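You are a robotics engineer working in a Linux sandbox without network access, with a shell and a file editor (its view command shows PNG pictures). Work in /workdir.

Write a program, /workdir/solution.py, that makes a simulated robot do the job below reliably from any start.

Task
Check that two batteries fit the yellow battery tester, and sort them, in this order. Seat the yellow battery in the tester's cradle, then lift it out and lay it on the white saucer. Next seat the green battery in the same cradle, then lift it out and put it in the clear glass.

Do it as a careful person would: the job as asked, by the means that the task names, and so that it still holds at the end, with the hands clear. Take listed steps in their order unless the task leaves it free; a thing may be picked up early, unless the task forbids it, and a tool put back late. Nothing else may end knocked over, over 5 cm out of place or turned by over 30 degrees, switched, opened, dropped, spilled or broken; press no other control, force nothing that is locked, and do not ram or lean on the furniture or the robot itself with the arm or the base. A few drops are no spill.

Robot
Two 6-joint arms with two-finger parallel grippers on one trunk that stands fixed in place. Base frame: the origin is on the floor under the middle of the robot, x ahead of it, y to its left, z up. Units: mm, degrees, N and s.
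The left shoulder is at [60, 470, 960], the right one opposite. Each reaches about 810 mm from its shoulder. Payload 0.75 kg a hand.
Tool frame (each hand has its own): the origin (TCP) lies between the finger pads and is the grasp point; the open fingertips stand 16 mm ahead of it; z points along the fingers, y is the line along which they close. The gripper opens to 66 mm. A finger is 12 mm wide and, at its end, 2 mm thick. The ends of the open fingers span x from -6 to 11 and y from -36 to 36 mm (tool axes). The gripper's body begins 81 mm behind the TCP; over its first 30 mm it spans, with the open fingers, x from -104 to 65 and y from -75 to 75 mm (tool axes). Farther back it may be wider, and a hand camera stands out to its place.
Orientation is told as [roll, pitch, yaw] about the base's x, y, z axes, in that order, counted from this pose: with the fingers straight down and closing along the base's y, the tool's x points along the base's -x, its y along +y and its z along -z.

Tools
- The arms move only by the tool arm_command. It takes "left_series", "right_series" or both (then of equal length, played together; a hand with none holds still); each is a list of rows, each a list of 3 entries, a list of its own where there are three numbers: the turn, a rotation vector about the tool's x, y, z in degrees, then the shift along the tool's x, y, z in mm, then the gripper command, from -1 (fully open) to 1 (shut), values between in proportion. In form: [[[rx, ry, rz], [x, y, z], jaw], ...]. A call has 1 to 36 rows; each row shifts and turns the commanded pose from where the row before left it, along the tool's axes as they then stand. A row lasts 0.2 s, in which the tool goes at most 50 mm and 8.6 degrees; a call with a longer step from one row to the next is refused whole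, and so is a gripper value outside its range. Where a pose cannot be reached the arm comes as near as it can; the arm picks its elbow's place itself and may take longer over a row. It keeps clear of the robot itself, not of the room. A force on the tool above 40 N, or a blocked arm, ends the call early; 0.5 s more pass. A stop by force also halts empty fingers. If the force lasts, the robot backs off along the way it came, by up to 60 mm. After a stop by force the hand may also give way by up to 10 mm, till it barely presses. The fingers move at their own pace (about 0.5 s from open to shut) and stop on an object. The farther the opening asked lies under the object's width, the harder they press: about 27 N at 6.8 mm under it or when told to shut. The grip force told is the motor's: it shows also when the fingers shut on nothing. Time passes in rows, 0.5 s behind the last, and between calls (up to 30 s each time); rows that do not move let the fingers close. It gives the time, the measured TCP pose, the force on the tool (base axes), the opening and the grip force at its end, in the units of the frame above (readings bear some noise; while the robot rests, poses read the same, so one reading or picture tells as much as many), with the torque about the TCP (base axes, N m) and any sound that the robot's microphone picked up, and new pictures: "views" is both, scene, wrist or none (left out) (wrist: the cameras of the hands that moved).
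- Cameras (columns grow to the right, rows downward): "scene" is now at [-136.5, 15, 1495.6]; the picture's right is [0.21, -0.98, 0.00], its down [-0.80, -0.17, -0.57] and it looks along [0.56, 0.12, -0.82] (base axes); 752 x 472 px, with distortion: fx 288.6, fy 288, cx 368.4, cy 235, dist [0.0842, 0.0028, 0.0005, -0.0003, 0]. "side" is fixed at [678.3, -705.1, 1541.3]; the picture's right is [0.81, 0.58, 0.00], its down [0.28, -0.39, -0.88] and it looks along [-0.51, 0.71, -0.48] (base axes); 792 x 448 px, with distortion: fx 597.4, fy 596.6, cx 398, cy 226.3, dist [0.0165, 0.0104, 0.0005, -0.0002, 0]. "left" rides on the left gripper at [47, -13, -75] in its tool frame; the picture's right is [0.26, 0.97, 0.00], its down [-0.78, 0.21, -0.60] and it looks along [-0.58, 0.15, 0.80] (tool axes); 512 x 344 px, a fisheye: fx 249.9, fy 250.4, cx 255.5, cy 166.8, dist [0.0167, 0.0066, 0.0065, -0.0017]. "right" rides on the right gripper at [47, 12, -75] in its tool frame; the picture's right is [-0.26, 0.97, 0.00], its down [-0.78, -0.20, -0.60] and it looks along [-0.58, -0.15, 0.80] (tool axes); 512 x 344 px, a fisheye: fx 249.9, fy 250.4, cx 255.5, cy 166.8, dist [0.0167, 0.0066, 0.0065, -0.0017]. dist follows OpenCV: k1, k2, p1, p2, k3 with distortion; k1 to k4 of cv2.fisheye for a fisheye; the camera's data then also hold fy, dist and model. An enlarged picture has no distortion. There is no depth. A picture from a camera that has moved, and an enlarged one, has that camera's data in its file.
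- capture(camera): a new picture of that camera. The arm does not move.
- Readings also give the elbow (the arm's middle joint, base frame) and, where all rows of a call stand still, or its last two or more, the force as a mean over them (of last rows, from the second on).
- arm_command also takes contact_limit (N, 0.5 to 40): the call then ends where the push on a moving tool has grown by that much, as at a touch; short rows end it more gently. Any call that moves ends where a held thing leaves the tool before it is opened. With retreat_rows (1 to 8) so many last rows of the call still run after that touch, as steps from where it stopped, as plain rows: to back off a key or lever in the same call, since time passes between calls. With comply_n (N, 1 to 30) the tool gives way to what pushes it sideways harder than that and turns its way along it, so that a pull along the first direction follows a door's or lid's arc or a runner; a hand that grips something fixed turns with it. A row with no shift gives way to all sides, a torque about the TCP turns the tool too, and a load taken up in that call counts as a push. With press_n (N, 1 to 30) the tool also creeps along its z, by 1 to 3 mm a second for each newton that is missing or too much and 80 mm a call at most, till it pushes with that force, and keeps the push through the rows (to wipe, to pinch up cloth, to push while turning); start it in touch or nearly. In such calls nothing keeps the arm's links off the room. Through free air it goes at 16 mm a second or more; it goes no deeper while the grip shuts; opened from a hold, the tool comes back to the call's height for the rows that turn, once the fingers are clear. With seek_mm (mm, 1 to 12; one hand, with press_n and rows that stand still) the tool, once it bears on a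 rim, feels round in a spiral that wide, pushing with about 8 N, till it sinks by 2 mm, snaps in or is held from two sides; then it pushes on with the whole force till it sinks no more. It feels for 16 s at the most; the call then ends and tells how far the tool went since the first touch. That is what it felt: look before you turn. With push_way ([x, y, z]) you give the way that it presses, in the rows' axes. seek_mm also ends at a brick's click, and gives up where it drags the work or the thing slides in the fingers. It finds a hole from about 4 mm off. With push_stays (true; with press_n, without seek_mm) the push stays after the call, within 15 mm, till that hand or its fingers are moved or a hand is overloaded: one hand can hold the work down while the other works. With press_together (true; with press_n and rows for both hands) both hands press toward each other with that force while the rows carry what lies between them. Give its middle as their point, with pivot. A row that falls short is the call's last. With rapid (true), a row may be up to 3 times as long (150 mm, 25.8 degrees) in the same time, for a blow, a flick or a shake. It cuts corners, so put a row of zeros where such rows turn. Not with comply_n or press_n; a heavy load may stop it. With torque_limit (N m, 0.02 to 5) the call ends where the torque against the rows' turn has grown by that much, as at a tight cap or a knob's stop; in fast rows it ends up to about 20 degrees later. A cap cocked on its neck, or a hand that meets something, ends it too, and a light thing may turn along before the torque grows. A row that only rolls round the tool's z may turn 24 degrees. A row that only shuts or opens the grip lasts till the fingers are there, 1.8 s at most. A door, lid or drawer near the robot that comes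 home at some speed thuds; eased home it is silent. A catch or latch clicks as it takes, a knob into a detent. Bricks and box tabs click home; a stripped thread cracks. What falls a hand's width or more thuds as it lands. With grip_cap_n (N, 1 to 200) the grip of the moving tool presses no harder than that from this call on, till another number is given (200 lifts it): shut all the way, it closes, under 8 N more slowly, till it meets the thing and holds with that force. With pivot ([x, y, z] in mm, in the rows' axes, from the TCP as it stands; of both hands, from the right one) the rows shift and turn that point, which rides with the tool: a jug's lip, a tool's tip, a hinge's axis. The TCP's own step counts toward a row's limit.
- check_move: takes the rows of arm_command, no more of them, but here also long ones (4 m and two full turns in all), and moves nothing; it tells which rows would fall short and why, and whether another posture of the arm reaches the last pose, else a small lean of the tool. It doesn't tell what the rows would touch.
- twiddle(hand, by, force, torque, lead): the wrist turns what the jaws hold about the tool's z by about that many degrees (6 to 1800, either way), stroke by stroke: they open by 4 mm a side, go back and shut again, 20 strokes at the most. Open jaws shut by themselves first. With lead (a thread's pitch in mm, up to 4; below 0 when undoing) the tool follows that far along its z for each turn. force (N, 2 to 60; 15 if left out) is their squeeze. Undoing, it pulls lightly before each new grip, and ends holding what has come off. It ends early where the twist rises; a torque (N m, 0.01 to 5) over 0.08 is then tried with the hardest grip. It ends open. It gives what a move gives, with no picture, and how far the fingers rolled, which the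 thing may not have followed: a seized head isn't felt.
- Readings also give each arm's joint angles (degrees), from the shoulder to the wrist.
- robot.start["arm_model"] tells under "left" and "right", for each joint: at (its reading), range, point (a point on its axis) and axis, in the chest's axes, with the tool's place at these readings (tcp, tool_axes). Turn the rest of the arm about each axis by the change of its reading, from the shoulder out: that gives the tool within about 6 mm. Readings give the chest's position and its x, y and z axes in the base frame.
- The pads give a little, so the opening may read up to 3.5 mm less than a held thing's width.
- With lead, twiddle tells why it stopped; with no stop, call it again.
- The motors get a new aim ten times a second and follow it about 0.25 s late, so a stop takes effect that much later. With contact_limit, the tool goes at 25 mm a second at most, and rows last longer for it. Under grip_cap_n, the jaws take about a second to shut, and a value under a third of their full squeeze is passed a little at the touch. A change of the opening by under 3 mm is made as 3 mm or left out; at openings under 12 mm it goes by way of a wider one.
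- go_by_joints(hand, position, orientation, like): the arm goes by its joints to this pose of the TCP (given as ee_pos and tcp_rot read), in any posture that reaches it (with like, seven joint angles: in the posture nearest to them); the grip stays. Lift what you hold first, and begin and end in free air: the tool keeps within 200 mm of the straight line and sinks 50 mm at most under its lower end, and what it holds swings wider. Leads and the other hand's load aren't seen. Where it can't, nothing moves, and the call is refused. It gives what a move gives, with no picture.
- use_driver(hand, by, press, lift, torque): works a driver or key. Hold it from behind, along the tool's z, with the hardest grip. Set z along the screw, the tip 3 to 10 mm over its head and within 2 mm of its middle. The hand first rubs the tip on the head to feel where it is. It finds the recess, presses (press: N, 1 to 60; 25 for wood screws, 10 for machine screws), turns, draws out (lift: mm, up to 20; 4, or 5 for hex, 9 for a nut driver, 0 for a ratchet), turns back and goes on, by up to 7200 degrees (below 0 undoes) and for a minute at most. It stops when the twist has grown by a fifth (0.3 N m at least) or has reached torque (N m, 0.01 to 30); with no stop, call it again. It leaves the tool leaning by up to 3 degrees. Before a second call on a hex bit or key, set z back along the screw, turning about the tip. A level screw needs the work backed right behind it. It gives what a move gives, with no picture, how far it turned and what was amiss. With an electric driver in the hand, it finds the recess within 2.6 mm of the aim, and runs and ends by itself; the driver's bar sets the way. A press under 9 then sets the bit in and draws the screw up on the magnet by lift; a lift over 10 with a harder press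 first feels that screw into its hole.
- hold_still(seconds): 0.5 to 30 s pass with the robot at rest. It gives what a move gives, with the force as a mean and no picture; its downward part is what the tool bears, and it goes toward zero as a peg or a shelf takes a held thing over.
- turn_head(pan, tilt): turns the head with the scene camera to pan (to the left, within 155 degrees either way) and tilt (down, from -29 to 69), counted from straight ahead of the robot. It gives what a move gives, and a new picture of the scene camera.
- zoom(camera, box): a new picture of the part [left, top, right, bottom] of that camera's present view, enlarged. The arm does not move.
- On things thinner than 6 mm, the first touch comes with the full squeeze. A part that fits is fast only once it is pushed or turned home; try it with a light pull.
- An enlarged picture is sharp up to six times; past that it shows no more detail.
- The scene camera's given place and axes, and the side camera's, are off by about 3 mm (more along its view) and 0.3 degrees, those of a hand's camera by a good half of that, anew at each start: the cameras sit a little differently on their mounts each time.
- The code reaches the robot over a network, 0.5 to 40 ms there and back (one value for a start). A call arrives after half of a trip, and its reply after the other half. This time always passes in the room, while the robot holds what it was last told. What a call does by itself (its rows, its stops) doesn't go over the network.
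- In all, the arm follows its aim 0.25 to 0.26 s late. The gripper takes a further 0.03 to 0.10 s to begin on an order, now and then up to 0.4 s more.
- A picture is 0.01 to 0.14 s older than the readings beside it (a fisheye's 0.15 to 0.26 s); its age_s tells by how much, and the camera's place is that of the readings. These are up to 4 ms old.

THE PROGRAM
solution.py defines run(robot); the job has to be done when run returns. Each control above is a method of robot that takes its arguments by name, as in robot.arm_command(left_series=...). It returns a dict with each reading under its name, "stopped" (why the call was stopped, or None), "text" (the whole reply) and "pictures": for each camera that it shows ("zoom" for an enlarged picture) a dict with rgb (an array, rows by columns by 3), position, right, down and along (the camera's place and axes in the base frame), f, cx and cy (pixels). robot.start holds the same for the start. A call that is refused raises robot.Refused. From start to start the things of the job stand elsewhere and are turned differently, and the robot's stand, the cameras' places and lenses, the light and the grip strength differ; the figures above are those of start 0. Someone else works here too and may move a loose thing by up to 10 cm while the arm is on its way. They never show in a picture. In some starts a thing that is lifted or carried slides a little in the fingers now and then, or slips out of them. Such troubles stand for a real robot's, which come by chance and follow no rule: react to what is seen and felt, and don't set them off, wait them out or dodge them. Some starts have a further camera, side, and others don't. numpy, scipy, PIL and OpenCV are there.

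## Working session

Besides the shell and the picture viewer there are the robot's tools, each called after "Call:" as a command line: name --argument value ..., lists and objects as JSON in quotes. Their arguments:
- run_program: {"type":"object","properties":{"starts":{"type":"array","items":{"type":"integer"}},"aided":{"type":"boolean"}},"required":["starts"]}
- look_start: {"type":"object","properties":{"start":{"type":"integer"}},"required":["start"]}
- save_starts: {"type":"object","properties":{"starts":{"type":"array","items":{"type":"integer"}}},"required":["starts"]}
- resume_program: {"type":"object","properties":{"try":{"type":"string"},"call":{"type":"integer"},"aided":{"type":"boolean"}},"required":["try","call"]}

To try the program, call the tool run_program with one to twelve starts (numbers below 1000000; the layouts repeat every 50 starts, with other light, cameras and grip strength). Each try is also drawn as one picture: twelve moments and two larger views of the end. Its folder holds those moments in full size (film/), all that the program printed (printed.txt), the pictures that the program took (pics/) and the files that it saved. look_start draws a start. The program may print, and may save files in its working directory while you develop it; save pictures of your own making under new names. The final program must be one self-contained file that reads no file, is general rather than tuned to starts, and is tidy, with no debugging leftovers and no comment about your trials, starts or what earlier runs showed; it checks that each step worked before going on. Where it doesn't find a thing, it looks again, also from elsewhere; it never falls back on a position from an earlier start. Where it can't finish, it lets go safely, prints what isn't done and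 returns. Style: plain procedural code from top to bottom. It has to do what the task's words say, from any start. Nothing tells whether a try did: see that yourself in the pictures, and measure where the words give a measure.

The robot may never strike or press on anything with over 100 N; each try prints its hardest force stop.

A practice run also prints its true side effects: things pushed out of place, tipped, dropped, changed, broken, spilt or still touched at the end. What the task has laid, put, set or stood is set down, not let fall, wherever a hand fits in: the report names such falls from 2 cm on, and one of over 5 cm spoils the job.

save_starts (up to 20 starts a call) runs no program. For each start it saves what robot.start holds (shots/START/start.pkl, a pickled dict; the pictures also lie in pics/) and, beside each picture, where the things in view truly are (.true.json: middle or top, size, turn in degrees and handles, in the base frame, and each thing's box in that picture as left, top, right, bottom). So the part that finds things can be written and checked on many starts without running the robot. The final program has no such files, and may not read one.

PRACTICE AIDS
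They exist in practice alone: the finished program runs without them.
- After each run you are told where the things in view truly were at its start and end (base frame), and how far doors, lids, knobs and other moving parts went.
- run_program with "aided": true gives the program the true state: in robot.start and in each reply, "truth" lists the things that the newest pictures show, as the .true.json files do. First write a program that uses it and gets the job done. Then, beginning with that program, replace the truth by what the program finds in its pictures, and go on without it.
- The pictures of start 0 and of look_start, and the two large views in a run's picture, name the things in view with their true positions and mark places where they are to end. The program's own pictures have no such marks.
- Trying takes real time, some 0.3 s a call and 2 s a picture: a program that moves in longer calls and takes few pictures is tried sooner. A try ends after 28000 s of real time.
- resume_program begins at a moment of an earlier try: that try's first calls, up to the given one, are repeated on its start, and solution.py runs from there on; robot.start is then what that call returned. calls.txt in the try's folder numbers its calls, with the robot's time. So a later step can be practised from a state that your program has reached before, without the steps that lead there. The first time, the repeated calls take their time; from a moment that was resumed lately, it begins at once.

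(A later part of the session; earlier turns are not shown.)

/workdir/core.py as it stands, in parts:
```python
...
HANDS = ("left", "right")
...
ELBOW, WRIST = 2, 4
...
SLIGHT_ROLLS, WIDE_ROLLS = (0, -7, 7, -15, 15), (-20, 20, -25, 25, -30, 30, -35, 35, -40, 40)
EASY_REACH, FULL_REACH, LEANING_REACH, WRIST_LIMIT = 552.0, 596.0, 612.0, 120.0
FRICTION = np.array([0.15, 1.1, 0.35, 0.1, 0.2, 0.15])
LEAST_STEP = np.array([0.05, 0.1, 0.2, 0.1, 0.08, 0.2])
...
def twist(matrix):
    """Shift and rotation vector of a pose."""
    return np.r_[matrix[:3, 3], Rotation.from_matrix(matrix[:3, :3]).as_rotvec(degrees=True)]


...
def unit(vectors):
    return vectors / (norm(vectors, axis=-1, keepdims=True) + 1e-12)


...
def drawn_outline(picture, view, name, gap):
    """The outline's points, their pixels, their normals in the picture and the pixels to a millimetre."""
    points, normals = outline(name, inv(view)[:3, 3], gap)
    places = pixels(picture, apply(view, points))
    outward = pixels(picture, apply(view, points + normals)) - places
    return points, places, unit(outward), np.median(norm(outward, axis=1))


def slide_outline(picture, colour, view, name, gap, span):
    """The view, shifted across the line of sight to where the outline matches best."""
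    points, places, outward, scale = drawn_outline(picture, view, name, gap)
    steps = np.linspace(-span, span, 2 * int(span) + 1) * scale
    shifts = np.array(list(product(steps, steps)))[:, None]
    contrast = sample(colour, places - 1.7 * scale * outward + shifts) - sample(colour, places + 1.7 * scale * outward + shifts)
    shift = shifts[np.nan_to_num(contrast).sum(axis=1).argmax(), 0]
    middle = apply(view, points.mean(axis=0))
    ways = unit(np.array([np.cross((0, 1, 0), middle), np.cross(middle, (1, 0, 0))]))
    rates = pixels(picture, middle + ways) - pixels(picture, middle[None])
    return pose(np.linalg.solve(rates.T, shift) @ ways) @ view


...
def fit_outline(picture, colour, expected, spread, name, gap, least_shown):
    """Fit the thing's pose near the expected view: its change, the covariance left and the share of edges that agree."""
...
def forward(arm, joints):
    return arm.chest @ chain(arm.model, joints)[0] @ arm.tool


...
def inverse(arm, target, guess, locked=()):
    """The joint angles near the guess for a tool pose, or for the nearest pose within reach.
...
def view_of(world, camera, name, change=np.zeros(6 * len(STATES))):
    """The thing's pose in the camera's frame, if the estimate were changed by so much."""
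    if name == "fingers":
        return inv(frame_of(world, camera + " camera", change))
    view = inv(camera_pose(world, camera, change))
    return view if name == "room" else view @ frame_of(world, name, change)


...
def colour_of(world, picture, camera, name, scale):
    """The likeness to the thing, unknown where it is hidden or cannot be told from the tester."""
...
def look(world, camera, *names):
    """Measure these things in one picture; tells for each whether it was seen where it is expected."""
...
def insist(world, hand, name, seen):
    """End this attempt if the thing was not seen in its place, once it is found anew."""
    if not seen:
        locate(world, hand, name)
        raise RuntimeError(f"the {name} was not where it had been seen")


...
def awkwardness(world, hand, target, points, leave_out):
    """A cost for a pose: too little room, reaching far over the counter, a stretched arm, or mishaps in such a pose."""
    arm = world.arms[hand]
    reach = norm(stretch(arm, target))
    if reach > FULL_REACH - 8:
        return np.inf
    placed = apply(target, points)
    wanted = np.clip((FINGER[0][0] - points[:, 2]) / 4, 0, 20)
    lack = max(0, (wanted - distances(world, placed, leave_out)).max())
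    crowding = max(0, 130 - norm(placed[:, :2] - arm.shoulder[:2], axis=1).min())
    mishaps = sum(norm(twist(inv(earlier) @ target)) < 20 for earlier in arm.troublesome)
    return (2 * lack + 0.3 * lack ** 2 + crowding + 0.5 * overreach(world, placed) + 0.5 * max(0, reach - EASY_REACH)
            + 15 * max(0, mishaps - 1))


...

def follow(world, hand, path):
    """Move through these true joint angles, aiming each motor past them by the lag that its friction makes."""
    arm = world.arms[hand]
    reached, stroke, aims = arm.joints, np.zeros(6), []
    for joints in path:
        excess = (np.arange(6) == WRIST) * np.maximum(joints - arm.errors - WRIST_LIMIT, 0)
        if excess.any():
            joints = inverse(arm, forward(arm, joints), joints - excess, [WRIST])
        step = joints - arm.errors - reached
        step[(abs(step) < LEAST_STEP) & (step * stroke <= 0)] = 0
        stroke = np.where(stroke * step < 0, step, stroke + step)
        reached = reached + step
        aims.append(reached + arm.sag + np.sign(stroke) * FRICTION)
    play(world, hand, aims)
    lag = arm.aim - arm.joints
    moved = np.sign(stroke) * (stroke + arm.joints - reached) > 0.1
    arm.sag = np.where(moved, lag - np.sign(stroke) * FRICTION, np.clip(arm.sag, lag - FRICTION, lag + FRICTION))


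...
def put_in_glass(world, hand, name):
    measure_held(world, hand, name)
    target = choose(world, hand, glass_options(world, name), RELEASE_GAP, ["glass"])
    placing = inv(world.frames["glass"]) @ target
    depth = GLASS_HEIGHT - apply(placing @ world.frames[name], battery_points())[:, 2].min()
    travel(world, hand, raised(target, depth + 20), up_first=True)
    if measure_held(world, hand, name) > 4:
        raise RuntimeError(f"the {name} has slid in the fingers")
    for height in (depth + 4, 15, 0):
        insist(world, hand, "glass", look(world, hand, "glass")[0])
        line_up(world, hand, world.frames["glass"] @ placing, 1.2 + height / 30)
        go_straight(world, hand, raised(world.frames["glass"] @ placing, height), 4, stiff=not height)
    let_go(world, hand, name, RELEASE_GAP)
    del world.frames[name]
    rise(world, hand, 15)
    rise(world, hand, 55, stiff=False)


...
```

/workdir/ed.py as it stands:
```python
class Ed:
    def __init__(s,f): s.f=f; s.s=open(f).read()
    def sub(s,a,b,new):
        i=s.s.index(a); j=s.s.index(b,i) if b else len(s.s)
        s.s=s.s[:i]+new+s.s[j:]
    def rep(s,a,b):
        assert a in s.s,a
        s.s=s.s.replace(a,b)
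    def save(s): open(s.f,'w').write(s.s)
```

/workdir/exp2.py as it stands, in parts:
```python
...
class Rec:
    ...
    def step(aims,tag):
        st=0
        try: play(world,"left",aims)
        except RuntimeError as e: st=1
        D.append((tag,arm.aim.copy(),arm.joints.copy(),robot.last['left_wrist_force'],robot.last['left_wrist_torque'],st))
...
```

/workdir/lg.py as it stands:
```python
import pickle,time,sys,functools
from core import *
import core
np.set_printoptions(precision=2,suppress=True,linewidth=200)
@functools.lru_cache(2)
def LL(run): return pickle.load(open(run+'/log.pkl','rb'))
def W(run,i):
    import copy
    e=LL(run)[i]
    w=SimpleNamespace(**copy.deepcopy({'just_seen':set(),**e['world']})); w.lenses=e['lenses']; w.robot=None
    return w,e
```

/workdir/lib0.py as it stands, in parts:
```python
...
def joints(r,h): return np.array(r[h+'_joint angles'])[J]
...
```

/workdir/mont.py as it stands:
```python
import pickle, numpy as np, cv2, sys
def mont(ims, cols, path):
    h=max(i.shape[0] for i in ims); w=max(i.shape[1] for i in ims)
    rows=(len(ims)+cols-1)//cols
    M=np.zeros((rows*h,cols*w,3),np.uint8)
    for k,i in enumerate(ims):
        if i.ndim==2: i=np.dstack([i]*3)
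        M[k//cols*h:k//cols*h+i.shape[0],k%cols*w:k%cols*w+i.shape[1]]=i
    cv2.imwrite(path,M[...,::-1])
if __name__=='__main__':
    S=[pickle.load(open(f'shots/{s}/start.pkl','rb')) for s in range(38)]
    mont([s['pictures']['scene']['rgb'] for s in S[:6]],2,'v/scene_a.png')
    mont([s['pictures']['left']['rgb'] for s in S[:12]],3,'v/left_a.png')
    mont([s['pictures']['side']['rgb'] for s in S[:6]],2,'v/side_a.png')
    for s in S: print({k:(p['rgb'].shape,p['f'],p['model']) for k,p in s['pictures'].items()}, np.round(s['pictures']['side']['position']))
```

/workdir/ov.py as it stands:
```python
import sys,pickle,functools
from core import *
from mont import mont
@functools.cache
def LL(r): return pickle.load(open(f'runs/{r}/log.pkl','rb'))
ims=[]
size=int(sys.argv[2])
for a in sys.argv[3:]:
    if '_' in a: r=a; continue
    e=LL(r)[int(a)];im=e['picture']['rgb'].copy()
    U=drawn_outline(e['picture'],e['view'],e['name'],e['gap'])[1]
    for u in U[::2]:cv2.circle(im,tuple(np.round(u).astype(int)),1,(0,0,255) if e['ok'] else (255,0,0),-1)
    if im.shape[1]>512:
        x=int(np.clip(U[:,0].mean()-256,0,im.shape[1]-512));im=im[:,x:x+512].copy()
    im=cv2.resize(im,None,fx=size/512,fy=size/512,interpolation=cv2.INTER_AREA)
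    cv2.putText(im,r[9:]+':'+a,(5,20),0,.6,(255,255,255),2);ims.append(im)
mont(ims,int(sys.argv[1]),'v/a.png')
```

```bash
cd /workdir && grep -v '^    J' runs/025_start139/log.txt | grep -v "fingers ok" | cut -c1-170 | sed -n '52,112p'
```

```text
  gap 23.0 -> 22.6 F 0.1
  go [565.1  66.1 941.3] miss [0.2 0.5 0.1] tilt [-2.   0.1  0.1] F 12 c47
>> sort_battery ['left', 'yellow battery', 'saucer'] call 47
  M23 scene tester ok share 0.84 chi 1 d [-1.3 -1.9  1.6 -0.   0.2  0. ] at [565.1  70.  898.1] err 
  M24 scene yellow battery ok share 0.65 chi 30 d [-1.8 32.3  2.6  0.   0.1 -0.5] at [547.7  89.  904.9] err 
  M25 scene glass FAIL share 0.00 chi 0 d [ 0. -0.  0.  0.  0.  0.] at [656.5 138.9 880. ] err 
>> search ['scene', 'glass'] call 50
>> pick ['left', 'yellow battery', 0] call 51
  choose left [ 24. -24. -94.] [ 37.4  43.4  52.9   2.9  63.9 -98.7] reach 566
  gap 27.0 -> 26.6 F 0.1
>> travel ['left'] call 52
  M27 left yellow battery FAIL share 0.00 chi 0 d [ 0. -0. -0.  0. -0. -0.] at [547.7  89.  904.9] err [ 0.1 -0.   0.2 -0.4 -0.1 -2.6]
  M28 scene tester ok share 0.92 chi 1 d [-1.4 -1.5  1.8 -0.   0.2 -0. ] at [566.2  68.5 898.1] err 
  M29 scene yellow battery ok share 0.62 chi 0 d [-0.2  1.8  2.   0.  -0.1 -0.1] at [548.5  90.4 904.9] err 
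Trying again: the yellow battery was not where it had been seen
>> recover ['left', 1] call 56
>> sort_battery ['left', 'yellow battery', 'saucer'] call 56
  M30 scene glass FAIL share 0.00 chi 0 d [ 0.  0.  0.  0. -0.  0.] at [656.4 138.9 880. ] err 
>> search ['scene', 'glass'] call 57
>> pick ['left', 'yellow battery', 0] call 58
  choose left [ 24. -24. -94.] [ 37.3  43.4  53.    3.   63.8 -99. ] reach 566
>> travel ['left'] call 58
  M32 left yellow battery FAIL share 0.00 chi 0 d [-0.  0. -0.  0.  0. -0.] at [548.5  90.5 904.9] err [ 0.1 -0.   0.2 -0.4 -0.1 -2.7]
  M33 scene tester ok share 0.96 chi 1 d [-1.  -1.3  1.5 -0.   0.2  0.1] at [566.3  68.6 898.1] err 
  M34 scene yellow battery ok share 0.69 chi 0 d [-3.4  0.8  1.3  0.   0.1 -0. ] at [547.   88.9 904.9] err 
Trying again: the yellow battery was not where it had been seen
>> recover ['left', 2] call 62
>> sort_battery ['left', 'yellow battery', 'saucer'] call 62
  M35 scene glass FAIL share 0.00 chi 0 d [ 0. -0.  0.  0. -0.  0.] at [656.4 138.9 880. ] err 
>> search ['scene', 'glass'] call 63
>> pick ['left', 'yellow battery', 0] call 64
  choose left [ 24. -24. -94.] [36.7 43.6 52.5  3.3 64.1 80.3] reach 567
>> travel ['left'] call 64
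  M37 left yellow battery FAIL share 0.00 chi 0 d [ 0. -0.  0. -0.  0.  0.] at [547.   88.9 904.9] err [ 0.1 -0.   0.2 -0.4 -0.1 -2.7]
  M38 scene tester ok share 0.94 chi 1 d [-0.8 -1.   1.2 -0.1  0.1 -0.1] at [566.3  68.6 898.1] err 
  M39 scene yellow battery ok share 0.87 chi 39 d [ -1.8 -31.7  -0.4   0.   -0.1   0.2] at [567.5  65.1 904.9] err 
Trying again: the yellow battery was not where it had been seen
>> recover ['left', 3] call 69
>> travel ['left'] call 69
>> search ['scene', 'tester'] call 70
  M40 scene tester ok share 0.94 chi 2 d [-1.7 -7.   1.2 -0.   0.1  5. ] at [566.8  69.  898. ] err 
>> search ['scene', 'saucer'] call 72
  M41 scene saucer ok share 1.00 chi 3 d [ 8.5  3.8 -7.9  0.2 -0.6 -0. ] at [ 459.6 -139.6  880. ] err 
>> search ['scene', 'glass'] call 74
  M42 scene glass ok share 0.80 chi 0 d [-0.7 -1.3  1.5  0.3 -0.2 -0. ] at [654.9 140.  880. ] err 
>> search ['scene', 'yellow battery'] call 76
  M43 scene yellow battery ok share 0.85 chi 0 d [-0.9 -2.4 -2.4 -0.   0.  -0.3] at [567.9  65.8 904.9] err 
>> search ['scene', 'green battery'] call 78
  M44 scene green battery ok share 1.00 chi 1 d [-0.4 -0.9 -1.8  0.   0.1 -4. ] at [655.5 258.2 886.9] err 
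>> sort_battery ['left', 'yellow battery', 'saucer'] call 80
>> pick ['left', 'yellow battery', 0] call 80
  choose left [ 30. -30. -91.] [ 37.9  46.7  48.1   3.2  60.4 -97.7] reach 575
>> travel ['left'] call 80
  M46 left tester ok share 0.91 chi 0 d [ 0.4  0.7  0.4  0.1  0.  -0. ] at [567.1  69.2 898. ] err [ 0.1 -0.1  0.3 -0.3 -0.1 -2.7]
  go [566.8  67.  923.7] miss [-0.8  1.   1.4] tilt [-1.4  0.1  0.2] F 31 c83
  M48 left tester ok share 0.88 chi 5 d [-0.8  0.1  0.1  0.2  0.3  0.1] at [567.1  69.2 898. ] err [ 0.  -0.1  0.4 -0.2 -0.2 -2.8]
  go [566.7  67.  922.3] miss [-0.3 -0.   0.3] tilt [-1.   0.1 -0. ] F 5 c85
  go [566.7  67.  902.7] miss [-1.5  1.2 -7.7] tilt [-0.7  0.   0.1] F 20 c86
  gap 16.5 -> 16.5 F 0.0
  gap 0 -> 12.5 F 33.0
  go [567.9  65.8 935.3] miss [ 1.7 -1.1 11. ] tilt [-0.7  0.   0.2] F 12 c89
```

```bash
cd /workdir && cat > t1.py <<'E'
from lg import *
from PIL import Image
ims=[]
for run,i in (('runs/025_start139',24),('runs/025_start139',29),('runs/025_start39',24)):
    w,e=W(run,i); p=e['picture']
    sc=drawn_outline(p,e['expected'],e['name'],0)[3]
    c=colour_of(w,p,'scene',e['name'],sc)
    g=np.dstack([np.where(np.isnan(c),k,(c+1)*127) for k in (255,0,255)]).clip(0,255).astype(np.uint8)
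    r=p['rgb'].copy()
    for v,col in ((e['expected'],(0,0,255)),(e['view'],(255,0,0))):
        for q in drawn_outline(p,v,e['name'],0)[1]:
            cv2.circle(r,tuple(int(x) for x in q),1,col,-1); cv2.circle(g,tuple(int(x) for x in q),1,col,-1)
    print(np.sqrt(np.diag(e['spread'])))
    ims.append(np.vstack([r[86:386,150:600],g[86:386,150:600]]))
Image.fromarray(np.hstack(ims)).save('v/b.png')
E
python t1.py
```

```text
[7.17 6.66 4.84 0.81 0.83 7.12]
[6.62 6.05 4.82 0.81 0.83 5.17]
[7.18 6.64 4.81 0.81 0.83 7.12]
```

View /workdir/v/b.png

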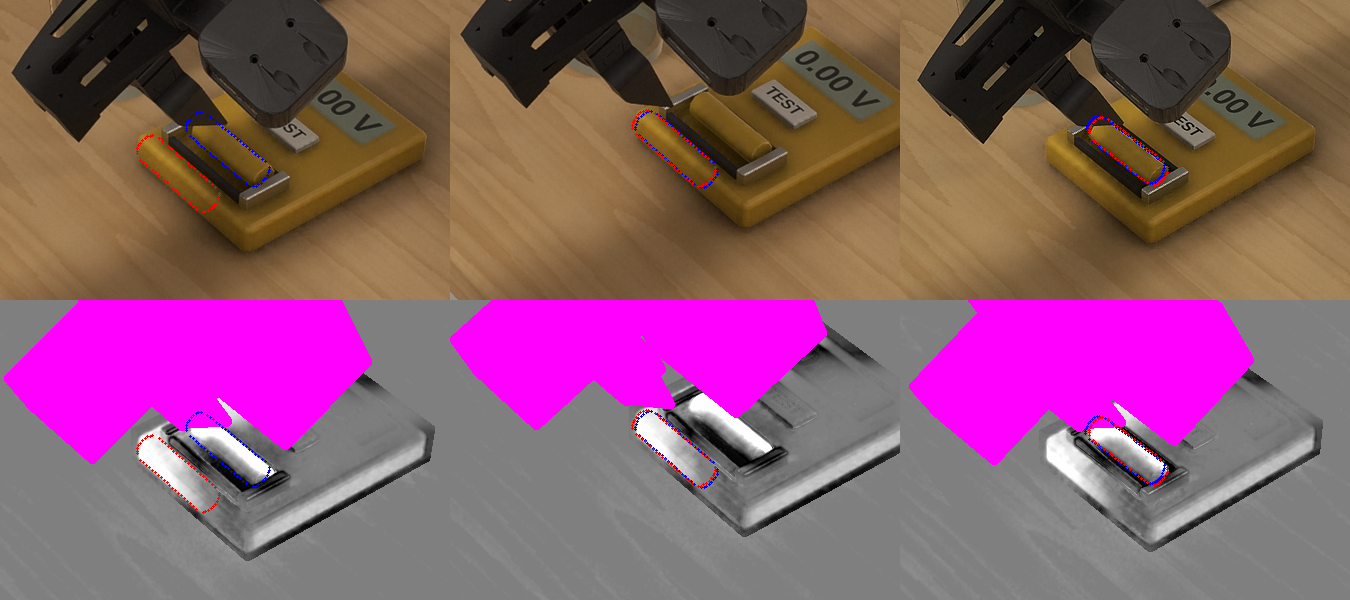

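```bash
cd /workdir && python - <<'E'
from ed import Ed
e=Ed('core.py')
e.rep('''    shift = shifts[np.nan_to_num(contrast).sum(axis=1).argmax(), 0]
''','''    nearness = 1 - 0.3 * (norm(shifts, axis=2) / steps[-1]) ** 2
    shift = shifts[np.nansum(contrast * nearness, axis=1).argmax(), 0]
''')
e.rep("EASY_REACH, FULL_REACH, LEANING_REACH, WRIST_LIMIT = 552.0, 596.0, 612.0, 120.0\n",
"""# Reaches from the shoulder to the wrist, and to a battery that a leaning hand can still take.
EASY_REACH, LONG_REACH, FULL_REACH, LEANING_REACH = 552.0, 588.0, 604.0, 612.0
# With a straighter elbow the joints' friction alone reads as a force that stops the arm.
ELBOW_LIMIT, WRIST_LIMIT = 44.0, 120.0
""")
e.rep("if reach > FULL_REACH - 8:","if reach > LONG_REACH:")
e.rep('''def follow(world''','''def within_limits(arm, joints):
    """These true joint angles, with the tool leaning where they would stretch the elbow or fold the wrist too far."""
    allowed = joints.copy()
    allowed[ELBOW] = max(joints[ELBOW], min(ELBOW_LIMIT, arm.joints[ELBOW]) + arm.errors[ELBOW])
    allowed[WRIST] = min(joints[WRIST], WRIST_LIMIT + arm.errors[WRIST])
    locked = list(np.flatnonzero(allowed != joints))
    return inverse(arm, forward(arm, joints), allowed, locked) if locked else joints


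def follow(world''')
e.sub("        excess = (np.arange(6) == WRIST)","        step[(abs(step)","        step = within_limits(arm, joints) - arm.errors - reached\n")
e.rep('''        insist(world, hand, "glass", look(world, hand, "glass")[0])
''','''        seen = any(look(world, camera, "glass")[0] for camera in (hand, "scene"))
        insist(world, hand, "glass", seen or not height)
''')
e.save()
E
cat > t2.py <<'E'
from lg import *
import glob,copy
n=0
for run in sorted(glob.glob(sys.argv[1])):
    try: L=LL(run)
    except FileNotFoundError: continue
    for i,e in enumerate(L):
        if e['name']=='fingers': continue
        w,e=W(run,i); p=e['picture']
        if unit(view_of(w,e['camera'],e['name'])[:3,3])[2]<.35: continue
        c=colour_of(w,p,e['camera'],e['name'],drawn_outline(p,e['expected'],e['name'],e['gap'])[3])
        ch,_,share=fit_outline(p,c,e['expected'],e['spread'],e['name'],e['gap'],0.4 if e['camera'] in HANDS else 0.7)
        ok=share>=.5 and ch@inv(e['spread'])@ch<=40; n+=1
        old=twist(inv(e['expected'])@e['view'])
        if ok!=e['ok'] or (ok and norm((ch-old)[:3])>2): print(run,i,e['camera'],e['name'],e['ok'],'->',ok,'%.2f'%share,old[:3],ch[:3])
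print(n)
E
(python t2.py 'runs/025*' > o1.txt; python t2.py 'runs/01[89]*' >> o1.txt) & python t2.py 'runs/017*' > o2.txt; wait; cat o1.txt o2.txt
```

```text
runs/025_start139 24 scene yellow battery True -> True 0.70 [-1.83 32.35  2.64] [ 0.34 -2.53 -2.35]
runs/025_start139 39 scene yellow battery True -> True 0.63 [ -1.77 -31.7   -0.36] [1.34 1.45 2.08]
runs/025_start139 55 left yellow battery False -> True 0.87 [-2.13 -2.07 -0.1 ] [-3.26 -5.49 -2.85]
runs/025_start89 36 left yellow battery False -> True 0.93 [-1.67 -3.16  0.04] [-5.38 -5.98 -2.05]
243
runs/018_start1610 54 left green battery True -> False 0.17 [ -3.17 -17.47   1.44] [ -4.7  -14.72  -0.27]
runs/018_start1610 58 left green battery True -> True 0.82 [ 1.82  3.81 -0.84] [-0.77  3.23  2.86]
runs/018_start2432 48 left saucer True -> False 0.34 [  4.61 -24.2   -3.41] [ -2.67 -17.7    2.31]
671
runs/017_start1505 20 scene yellow battery True -> False 0.00 [11.32  0.18  0.45] [ 0.  0. -0.]
runs/017_start1610 40 left green battery True -> True 0.78 [ 2.21  0.49 -1.23] [-0.31  0.14  2.22]
652
```

```bash
cd /workdir && cat core.py dev.py > solution.py; cat rep.py
```

```text
import re,glob,sys,numpy as np
for r in sys.argv[1:]:
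  for f in sorted(glob.glob(f'runs/{r}_*/log.txt'),key=lambda f:int(re.search(r'start(\d+)',f)[1])):
    o=[];last=None;cur='';fm=0
    for l in open(f):
        if l.startswith('>> '):
            k=l.split()[1]
            if k in('pick','seat','lay_on_saucer','put_in_glass'): cur=k
            if k=='recover': o.append('REC')
        m=re.match(r'\s+go \[.*?\] miss \[(.*?)\].* F (\d+)',l)
        if m: last=np.array(m[1].split(),float); fm=max(fm,int(m[2]))
        m=re.match(r'\s+gap 0 -> ([\d.]+)',l)
        if m: o.append('P(%.1f,%.0f)'%(np.hypot(*last[:2]),last[2])+('' if 12<float(m[1])<13.5 else 'g'+m[1]))
        m=re.search(r'RELEASE.* low ([\d.]+)',l)
        if m: o.append({'seat':'S','lay_on_saucer':'L','put_in_glass':'G'}[cur]+'(%.1f,h%.0f)'%(np.hypot(*last[:2]),float(m[1])-{'seat':898,'lay_on_saucer':885,'put_in_glass':892}[cur]))
    t=open(f).read()
    print(f[14:-8],' '.join(o),'F',fm,'search',t.count('>> search'),'hf',len(re.findall(r'left \w+( battery)? FAIL',t)))
```

Call:
run_program --starts '[39,139,189,239]'

```text
start 39: the program ran to its end; ended at 221 s after 181 calls; force stops 0; side effects: none; picture: runs/026_start39/film.png
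truly, at the start (base frame, mm): rechargeable battery middle [370.0, -39.0, 887.0], turned 21.0 degrees; battery tester cradle top [567.0, 69.0, 898.0], turned -45.0 degrees; saucer middle [461.0, -141.0, 889.0], turned -146.0 degrees; rechargeable battery middle [657.0, 260.0, 887.0], turned 41.0 degrees; water glass middle [658.0, 140.0, 926.0], turned -157.0 degrees; ink pad middle [543.0, -260.0, 885.0], turned -135.0 degrees; battery test button middle [595.0, 41.0, 900.0], slid to -0.0 (shut 0.0, open 2.0); battery tester middle [594.0, 42.0, 893.0], turned -135.0 degrees
truly, at the end (base frame, mm): rechargeable battery middle [474.0, -167.0, 892.0], turned 30.0 degrees; battery tester cradle top [569.0, 66.0, 898.0], turned -43.0 degrees; saucer middle [461.0, -141.0, 889.0], turned -146.0 degrees; rechargeable battery middle [631.0, 119.0, 913.0], turned 84.0 degrees; water glass middle [617.0, 128.0, 926.0], turned -147.0 degrees; ink pad middle [543.0, -260.0, 885.0], turned -135.0 degrees
truly, parts that move: battery test button slides from 0 (shut) to 2 (open) mm: -0 at the start, -0 to -0 on the way, -0 at the end; stationery drawer slides from 0 (shut) to 296 (open) mm: 0 at the start, 0 to 0 on the way, 0 at the end; encoder enter key slides from 0 (shut) to 2 (open) mm: -0 at the start, -0 to -0 on the way, -0 at the end; encoder nine key slides from 0 (shut) to 2 (open) mm: -0 at the start, -0 to -0 on the way, -0 at the end; encoder six key slides from 0 (shut) to 2 (open) mm: -0 at the start, -0 to -0 on the way, -0 at the end; encoder zero key slides from 0 (shut) to 2 (open) mm: -0 at the start, -0 to -0 on the way, -0 at the end; encoder three key slides from 0 (shut) to 2 (open) mm: -0 at the start, -0 to -0 on the way, -0 at the end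; battery charger switch turns from -8 (shut) to 8 (open) degrees: -8 at the start, -8 to -8 on the way, -8 at the end
Trying again: the green battery was not where it had been seen
Done

start 139: the program ran to its end; ended at 196 s after 148 calls; force stops 0; side effects: none; picture: runs/026_start139/film.png
truly, at the start (base frame, mm): rechargeable battery middle [370.0, -39.0, 887.0], turned 21.0 degrees; battery tester cradle top [567.0, 69.0, 898.0], turned -45.0 degrees; saucer middle [461.0, -141.0, 889.0], turned -146.0 degrees; rechargeable battery middle [657.0, 260.0, 887.0], turned 41.0 degrees; water glass middle [658.0, 140.0, 926.0], turned -157.0 degrees; ink pad middle [543.0, -260.0, 885.0], turned -135.0 degrees; battery test button middle [595.0, 41.0, 900.0], slid to -0.0 (shut 0.0, open 2.0); battery tester middle [594.0, 42.0, 893.0], turned -135.0 degrees
truly, at the end (base frame, mm): rechargeable battery middle [475.0, -168.0, 892.0], turned 27.0 degrees; battery tester cradle top [570.0, 67.0, 898.0], turned -45.0 degrees; saucer middle [461.0, -141.0, 889.0], turned -146.0 degrees; rechargeable battery middle [661.0, 143.0, 904.0], turned -62.0 degrees; water glass middle [657.0, 140.0, 926.0], turned -155.0 degrees; ink pad middle [543.0, -260.0, 885.0], turned -135.0 degrees; rubber stamp middle [642.0, -175.0, 914.0], turned -135.0 degrees
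truly, parts that move: battery test button slides from 0 (shut) to 2 (open) mm: -0 at the start, -0 to -0 on the way, -0 at the end; stationery drawer slides from 0 (shut) to 296 (open) mm: 0 at the start, 0 to 0 on the way, 0 at the end; encoder enter key slides from 0 (shut) to 2 (open) mm: -0 at the start, -0 to -0 on the way, -0 at the end; encoder nine key slides from 0 (shut) to 2 (open) mm: -0 at the start, -0 to -0 on the way, -0 at the end; encoder six key slides from 0 (shut) to 2 (open) mm: -0 at the start, -0 to -0 on the way, -0 at the end; encoder zero key slides from 0 (shut) to 2 (open) mm: -0 at the start, -0 to -0 on the way, -0 at the end; encoder three key slides from 0 (shut) to 2 (open) mm: -0 at the start, -0 to -0 on the way, -0 at the end; encoder eight key slides from 0 (shut) to 2 (open) mm: -0 at the start, -0 to -0 on the way, -0 at the end
Done

start 189: the program ran to its end; ended at 201 s after 176 calls; force stops 0; side effects: none; picture: runs/026_start189/film.png
truly, at the start (base frame, mm): rechargeable battery middle [370.0, -39.0, 887.0], turned 21.0 degrees; battery tester cradle top [567.0, 69.0, 898.0], turned -45.0 degrees; saucer middle [461.0, -141.0, 889.0], turned -146.0 degrees; rechargeable battery middle [657.0, 260.0, 887.0], turned 41.0 degrees; water glass middle [658.0, 140.0, 926.0], turned -157.0 degrees; ink pad middle [543.0, -260.0, 885.0], turned -135.0 degrees; battery test button middle [595.0, 41.0, 900.0], slid to -0.0 (shut 0.0, open 2.0); battery tester middle [594.0, 42.0, 893.0], turned -135.0 degrees
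truly, at the end (base frame, mm): rechargeable battery middle [474.0, -168.0, 892.0], turned 27.0 degrees; battery tester cradle top [569.0, 67.0, 898.0], turned -44.0 degrees; saucer middle [461.0, -141.0, 889.0], turned -146.0 degrees; rechargeable battery middle [351.0, -6.0, 887.0], turned -76.0 degrees; water glass middle [748.0, 152.0, 926.0], turned -155.0 degrees; ink pad middle [543.0, -260.0, 885.0], turned -135.0 degrees
truly, parts that move: battery test button slides from 0 (shut) to 2 (open) mm: -0 at the start, -0 to -0 on the way, -0 at the end; stationery drawer slides from 0 (shut) to 296 (open) mm: 0 at the start, 0 to 0 on the way, 0 at the end; encoder enter key slides from 0 (shut) to 2 (open) mm: -0 at the start, -0 to -0 on the way, -0 at the end; encoder nine key slides from 0 (shut) to 2 (open) mm: -0 at the start, -0 to -0 on the way, -0 at the end; encoder six key slides from 0 (shut) to 2 (open) mm: -0 at the start, -0 to -0 on the way, -0 at the end; encoder zero key slides from 0 (shut) to 2 (open) mm: -0 at the start, -0 to -0 on the way, -0 at the end; encoder three key slides from 0 (shut) to 2 (open) mm: -0 at the start, -0 to -0 on the way, -0 at the end; battery charger switch turns from -8 (shut) to 8 (open) degrees: -8 at the start, -8 to -8 on the way, -8 at the end
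Trying again: the place is out of reach
Trying again: the place is out of reach
Trying again: the place is out of reach
Trying again: the place is out of reach
Trying again: the place is out of reach
Trying again: the place is out of reach
Trying again: the place is out of reach
Trying again: the place is out of reach
Trying again: the place is out of reach
Trying again: the place is out of reach
Trying again: the place is out of reach
Trying again: the place is out of reach
Trying again: the place is out of reach
Not done: taking the green battery to the glass.

start 239: the program ran to its end; ended at 196 s after 146 calls; force stops 0; side effects: none; picture: runs/026_start239/film.png
truly, at the start (base frame, mm): rechargeable battery middle [370.0, -39.0, 887.0], turned 21.0 degrees; battery tester cradle top [567.0, 69.0, 898.0], turned -45.0 degrees; saucer middle [461.0, -141.0, 889.0], turned -146.0 degrees; rechargeable battery middle [657.0, 260.0, 887.0], turned 41.0 degrees; water glass middle [658.0, 140.0, 926.0], turned -157.0 degrees; ink pad middle [543.0, -260.0, 885.0], turned -135.0 degrees; battery test button middle [595.0, 41.0, 900.0], slid to -0.0 (shut 0.0, open 2.0); battery tester middle [594.0, 42.0, 893.0], turned -135.0 degrees
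truly, at the end (base frame, mm): rechargeable battery middle [458.0, -150.0, 892.0], turned 38.0 degrees; battery tester cradle top [570.0, 66.0, 898.0], turned -45.0 degrees; saucer middle [461.0, -141.0, 889.0], turned -146.0 degrees; rechargeable battery middle [657.0, 140.0, 898.0], turned -60.0 degrees; water glass middle [658.0, 140.0, 926.0], turned -156.0 degrees; ink pad middle [543.0, -260.0, 885.0], turned -135.0 degrees; rubber stamp middle [642.0, -175.0, 914.0], turned -135.0 degrees
truly, parts that move: battery test button slides from 0 (shut) to 2 (open) mm: -0 at the start, -0 to -0 on the way, -0 at the end; stationery drawer slides from 0 (shut) to 296 (open) mm: 0 at the start, 0 to 0 on the way, 0 at the end; encoder enter key slides from 0 (shut) to 2 (open) mm: -0 at the start, -0 to -0 on the way, -0 at the end; encoder nine key slides from 0 (shut) to 2 (open) mm: -0 at the start, -0 to -0 on the way, -0 at the end; encoder six key slides from 0 (shut) to 2 (open) mm: -0 at the start, -0 to -0 on the way, -0 at the end; encoder zero key slides from 0 (shut) to 2 (open) mm: -0 at the start, -0 to -0 on the way, -0 at the end; encoder three key slides from 0 (shut) to 2 (open) mm: -0 at the start, -0 to -0 on the way, -0 at the end; encoder eight key slides from 0 (shut) to 2 (open) mm: -0 at the start, -0 to -0 on the way, -0 at the end
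Done
```

```bash
cd /workdir && python rep.py 026; grep -v '^    J' runs/026_start39/log.txt | grep -v "fingers ok" | cut -c1-170 | awk '/put_in_glass/{f=1} f' | head -60; grep -n "glass ok\|^>> \(pick\|seat\|lay\|put\)" runs/026_start189/log.txt | cut -c1-140 | head -24
```

```text
39 P(0.7,1) S(0.9,h10) P(2.6,-7) L(1.5,h2) P(1.2,-1) S(1.4,h5) P(2.7,-8) G(0.8,h35) REC F 37 search 20 hf 14
139 P(0.9,1) S(0.7,h7) P(2.3,-10) L(0.7,h7) P(0.5,-0) S(1.9,h10) P(1.6,-8) G(2.2,h34) F 34 search 14 hf 3
189 P(1.9,2) S(1.3,h10) P(2.1,-8) L(1.9,h9) P(1.4,1) S(2.1,h9) P(0.9,-8) REC REC REC REC REC REC REC REC REC REC REC REC G(1.0,h-10) F 39 search 30 hf 1
239 P(1.7,-1) S(2.1,h8) P(2.6,-7) L(1.4,h4) P(1.0,-1) S(0.9,h10) P(0.8,-11) G(1.0,h36) F 36 search 14 hf 3
>> put_in_glass ['left', 'green battery'] call 123
  held moved 4.1 [-6.6  0.  22.1] [-82.1   0.   57.1]
  choose left [ 50. -50. -71.] [ 24.9  45.2  47.9  19.8  45.3 151.5] reach 575
>> travel ['left'] call 124
  go [ 556.9   57.  1032.1] miss [ 2.6 -5.3 -1.4] tilt [ 7.   0.5 -0.5] F 15 c125
  held moved 0.0 [-6.6  0.  22.1] [-82.1   0.   57.1]
  M58 left glass FAIL share 0.40 chi 0 d [-0.1  1.3 -0.4 -0.   0.   0. ] at [657.2 142.1 880. ] err [-0.1 -0.3  0.5 -0.4 -0.  -2.9]
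  M59 scene glass ok share 0.76 chi 1 d [ 3.7  5.2 -4.9  0.1 -0.5  0. ] at [657.4 142.1 880. ] err 
  go [ 670.8  128.7 1016.1] miss [-0.9 -0.  -1. ] tilt [1.  3.1 0.1] F 14 c130
  M60 left glass FAIL share 0.33 chi 1 d [-0.1  1.2 -0.6 -0.2 -0.   0.1] at [657.4 142.1 880. ] err [-0.1 -0.3  0.5 -0.4  0.  -2.9]
  M61 scene glass ok share 0.83 chi 1 d [ 3.7  5.3 -5.   0.1 -0.5  0. ] at [657.4 142.1 880. ] err 
  go [670.9 128.8 980.9] miss [ 1.2 -0.1  3.3] tilt [ 0.  -0.4 -0.1] F 14 c133
  M62 left glass ok share 0.68 chi 1 d [-0.2  1.3 -0.2 -0.2 -0.1  0.1] at [657.5 142.2 879.9] err [-0.  -0.3  0.5 -0.4  0.  -2.9]
  go [671.  128.8 977.6] miss [ 0.1  0.1 -0.1] tilt [-0.2  0.   0.2] F 33 c135
  go [671.  128.8 965.8] miss [-0.7 -0.3 -1.6] tilt [-0.3 -0.9  0.2] F 31 c136
>> let_go ['left', 'green battery', 18.5] call 136
   RELEASE mid [671.6 129.3 953.2] low 927.3 axis [-14.  13. -98.] toolz [ 49. -49. -72.]
  gap 18.5 -> 18.7 F 0.0
  go [671.4 128.5 981.3] miss [-1.9  0.5 -0.5] tilt [ 0.6  1.4 -0.3] F 19 c138
  go [ 673.3  128.  1036.9] miss [-0.9  0.  -6.5] tilt [2.2 6.  0.1] F 21 c139
>> sort_battery ['left', 'green battery', 'glass'] call 139
  M63 scene glass ok share 0.76 chi 1 d [ 3.3  4.4 -4.6  0.  -0.5  0. ] at [657.3 142.  879.9] err 
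  M64 scene tester ok share 0.98 chi 1 d [ 3.4 -1.7  1.1 -0.  -0.   1.7] at [569.7  68.4 898.3] err 
>> search ['scene', 'green battery'] call 143
>> search ['left', 'green battery'] call 144
  M65 left green battery FAIL share 0.18 chi 2 d [ 4.2 -3.7  0.2  0.   0.1 -4.6] at [685.9 114.6 886.9] err [-0.  -0.3  0.5 -0.4  0.  -2.9]
  M66 left green battery FAIL share 0.27 chi 1 d [ 3.   0.9  1.5 -0.1 -0.  -2.9] at [685.3  94.1 886.9] err [-0.  -0.3  0.5 -0.4  0.  -2.9]
  M67 left green battery FAIL share 0.17 chi 2 d [-1.   1.3  0.3  0.   0.1 -7.4] at [663.9 135.  886.9] err [-0.  -0.3  0.5 -0.4  0.  -2.9]
  M68 left green battery FAIL share 0.25 chi 1 d [-0.7  1.7  0.6 -0.  -0.1  4.3] at [676.6 140.7 886.9] err [-0.  -0.3  0.5 -0.4  0.  -2.9]
>> travel ['left'] call 149
  M69 scene tester ok share 0.99 chi 1 d [-1.  -1.2  1.3 -0.1  0.1  0.1] at [569.6  68.4 898.3] err 
>> search ['scene', 'green battery'] call 152
  M70 scene green battery ok share 0.77 chi 2 d [-8.3 -0.9 -0.1  0.  -0.1  3.6] at [711.2 138.2 886.9] err 
  M71 scene glass ok share 0.76 chi 0 d [-0.3  0.5 -0.8  0.1 -0.3  0. ] at [656.6 142.7 879.9] err 
>> pick ['left', 'green battery', 35] call 155
  choose left [ 67. -10. -74.] [  32.5   56.1   40.3  -22.4   46.1 -123.2] reach 587
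  gap 27.0 -> 26.6 F 0.1
>> travel ['left'] call 156
  go [693.4 138.2 930.5] miss [ -6.3   0.2 -51. ] tilt [-4.5  5.6  0.4] F 28 c158
  M73 left green battery FAIL share 0.00 chi 0 d [ 0.  0. -0.  0. -0.  0.] at [711.2 138.2 886.9] err [-0.1 -0.3  0.5 -0.4  0.  -2.9]
  M74 scene tester ok share 0.95 chi 0 d [-0.5 -0.5  0.6 -0.1 -0.  -0.2] at [570.   68.7 898.3] err 
  M75 scene green battery FAIL share 0.00 chi 0 d [-0.  0.  0. -0.  0. -0.] at [711.2 138.2 886.9] err 
  M76 left green battery FAIL share 0.00 chi 0 d [-0. -0.  0. -0.  0. -0.] at [711.2 138.2 886.9] err [-0.1 -0.3  0.5 -0.4  0.  -2.9]
>> search ['scene', 'green battery'] call 162
>> search ['left', 'green battery'] call 163
  M77 left green battery FAIL share 0.17 chi 13 d [-0.7  2.1 11.6 -0.4 -0.7 -1.1] at [694.4 111.8 886.9] err [-0.1 -0.3  0.5 -0.4  0.  -2.9]
  M78 left green battery FAIL share 0.23 chi 2 d [-0.7  2.4  1.9  0.   0.  -6.3] at [662.6 116.7 886.9] err [-0.1 -0.3  0.5 -0.4  0.  -2.9]
  M79 left green battery FAIL share 0.15 chi 4 d [-2.9 -0.9 -0.6  0.1 -0.3  9.6] at [687.4 100.5 886.9] err [-0.1 -0.3  0.5 -0.4  0.  -2.9]
  M80 left green battery FAIL share 0.46 chi 2 d [ 2.5  0.3  3.7 -0.2  0.4 -3.1] at [671.7 127.3 886.9] err [-0.1 -0.3  0.5 -0.4  0.  -2.9]
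>> travel ['left'] call 168
  go [ 699.6  138.  1001.4] miss [ 0.4  0.6 19.6] tilt [-0.2 -0.4 -0.1] F 8 c169
  go [ 466.6  139.6 1067.7] miss [-0.2 -0.1 -1.3] tilt [-0.3 -0.1  0. ] F 6 c171
  M81 scene tester ok share 0.98 chi 1 d [-1.2 -1.3  1.5 -0.1  0.1  0.1] at [569.9  68.7 898.3] err 
  M82 scene green battery ok share 0.78 chi 20 d [-39.4  -4.    0.3   0.    0.1   0.6] at [673.3 128.4 886.9] err 
Trying again: the green battery was not where it had been seen
>> recover ['left', 1] call 173
>> sort_battery ['left', 'green battery', 'glass'] call 173
  M83 scene glass FAIL share 0.88 chi 61 d [-15.9 -30.8  -3.6   1.2  -0.7   0. ] at [656.6 142.8 879.9] err 
  M84 left glass FAIL share 0.10 chi 4 d [ 13.2 -10.8   2.4  -0.1  -0.5  -0.6] at [656.6 142.8 879.9] err [-0.1 -0.3  0.5 -0.4  0.  -2.9]
>> search ['scene', 'glass'] call 175
13:  M3 scene glass ok share 0.92 chi 2 d [ 6.4  8.1 -6.5  0.2 -0.4  0. ] at [654.5 142.  880. ] err 
35:>> pick ['left', 'yellow battery', 0] call 26
55:  M20 scene glass ok share 0.92 chi 2 d [ 4.8  6.6 -6.3  0.2 -0.5  0. ] at [654.9 141.9 880. ] err 
56:>> seat ['left', 'yellow battery'] call 38
83:>> pick ['left', 'yellow battery', 0] call 53
101:>> lay_on_saucer ['left', 'yellow battery'] call 64
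132:  M41 scene glass ok share 0.83 chi 0 d [-2.1 -1.9  1.   0.2 -0.4  0. ] at [654.  142.3 880. ] err 
133:>> pick ['left', 'green battery', 0] call 84
154:  M48 scene glass ok share 0.76 chi 2 d [ 2.8  4.2 -3.6  0.8 -0.6  0. ] at [745.9 155.5 880. ] err 
155:>> seat ['left', 'green battery'] call 97
176:>> pick ['left', 'green battery', 35] call 109
193:  M58 scene glass ok share 0.72 chi 2 d [ 3.   3.8 -3.4  0.8 -0.7  0. ] at [746.8 154.2 880. ] err 
194:>> put_in_glass ['left', 'green battery'] call 119
201:  M59 scene glass ok share 0.58 chi 1 d [ 1.6  2.8 -3.   0.4 -0.1  0. ] at [745.8 154.4 880. ] err 
202:>> put_in_glass ['left', 'green battery'] call 122
207:>> put_in_glass ['left', 'green battery'] call 123
218:  M62 scene glass ok share 0.80 chi 1 d [-0.  -1.   0.1  0.6 -0.4 -0. ] at [745.4 154.7 880. ] err 
222:>> put_in_glass ['left', 'green battery'] call 134
227:>> put_in_glass ['left', 'green battery'] call 135
232:>> put_in_glass ['left', 'green battery'] call 136
243:  M66 scene glass ok share 0.72 chi 1 d [-2.  -3.   0.8  0.4 -0.4  0. ] at [745.  154.8 880. ] err 
247:>> put_in_glass ['left', 'green battery'] call 146
252:>> put_in_glass ['left', 'green battery'] call 147
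257:>> put_in_glass ['left', 'green battery'] call 148
```

```bash
cd /workdir && sed -n '138,146p' runs/026_start39/calls.txt | cut -c1-150; python - <<'E'
from PIL import Image
import glob
fs=[glob.glob(f'runs/026_start39/pics/{n:03d}_*.png')[0] for n in (140,141,142,145,154,177)]
im=Image.new('RGB',(1500,660))
for k,f in enumerate(fs):
    i=Image.open(f).convert('RGB'); i.thumbnail((500,330)); im.paste(i,(k%3*500,k//3*330))
im.save('v/b.png')
E
```

```text
138 179.1 s arm_command
139 182.2 s arm_command
140 182.2 s zoom
141 182.3 s zoom
142 182.3 s zoom
143 182.4 s zoom
144 182.5 s zoom
145 182.8 s capture
146 183.2 s zoomTraceback (most recent call last):
  File "<stdin>", line 3, in <module>
IndexError: list index out of range
```

View /workdir/v/b.png

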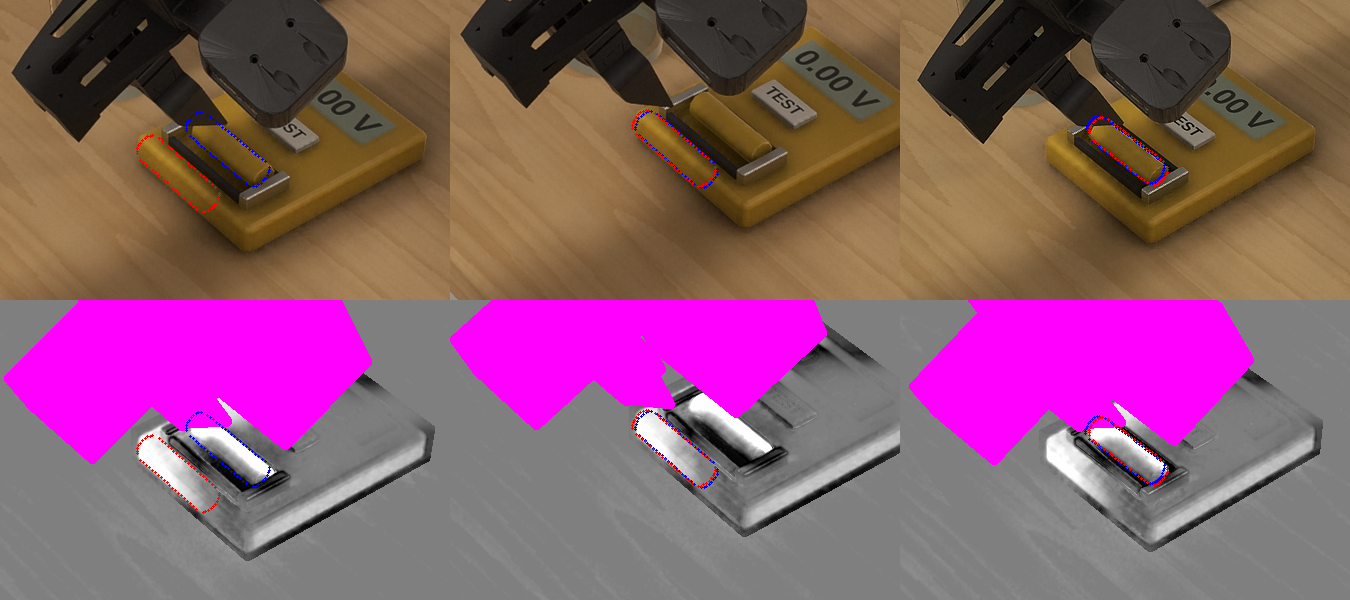

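```bash
cd /workdir && python ov.py 3 450 026_start39 63 67 70 71 82 83; ls runs/026_start39/pics | grep png | tail -20 | tr '\n' ' '
```

```text
181_zoom.png 186_zoom.png 187_zoom.png 188_zoom.png 189_zoom.png 190_zoom.png 191_left.png 192_zoom.png 193_zoom.png 194_zoom.png 195_zoom.png 200_zoom.png 201_zoom.png 202_zoom.png 203_zoom.png 204_zoom.png 205_zoom.png 206_zoom.png 207_zoom.png 208_zoom.png 
```

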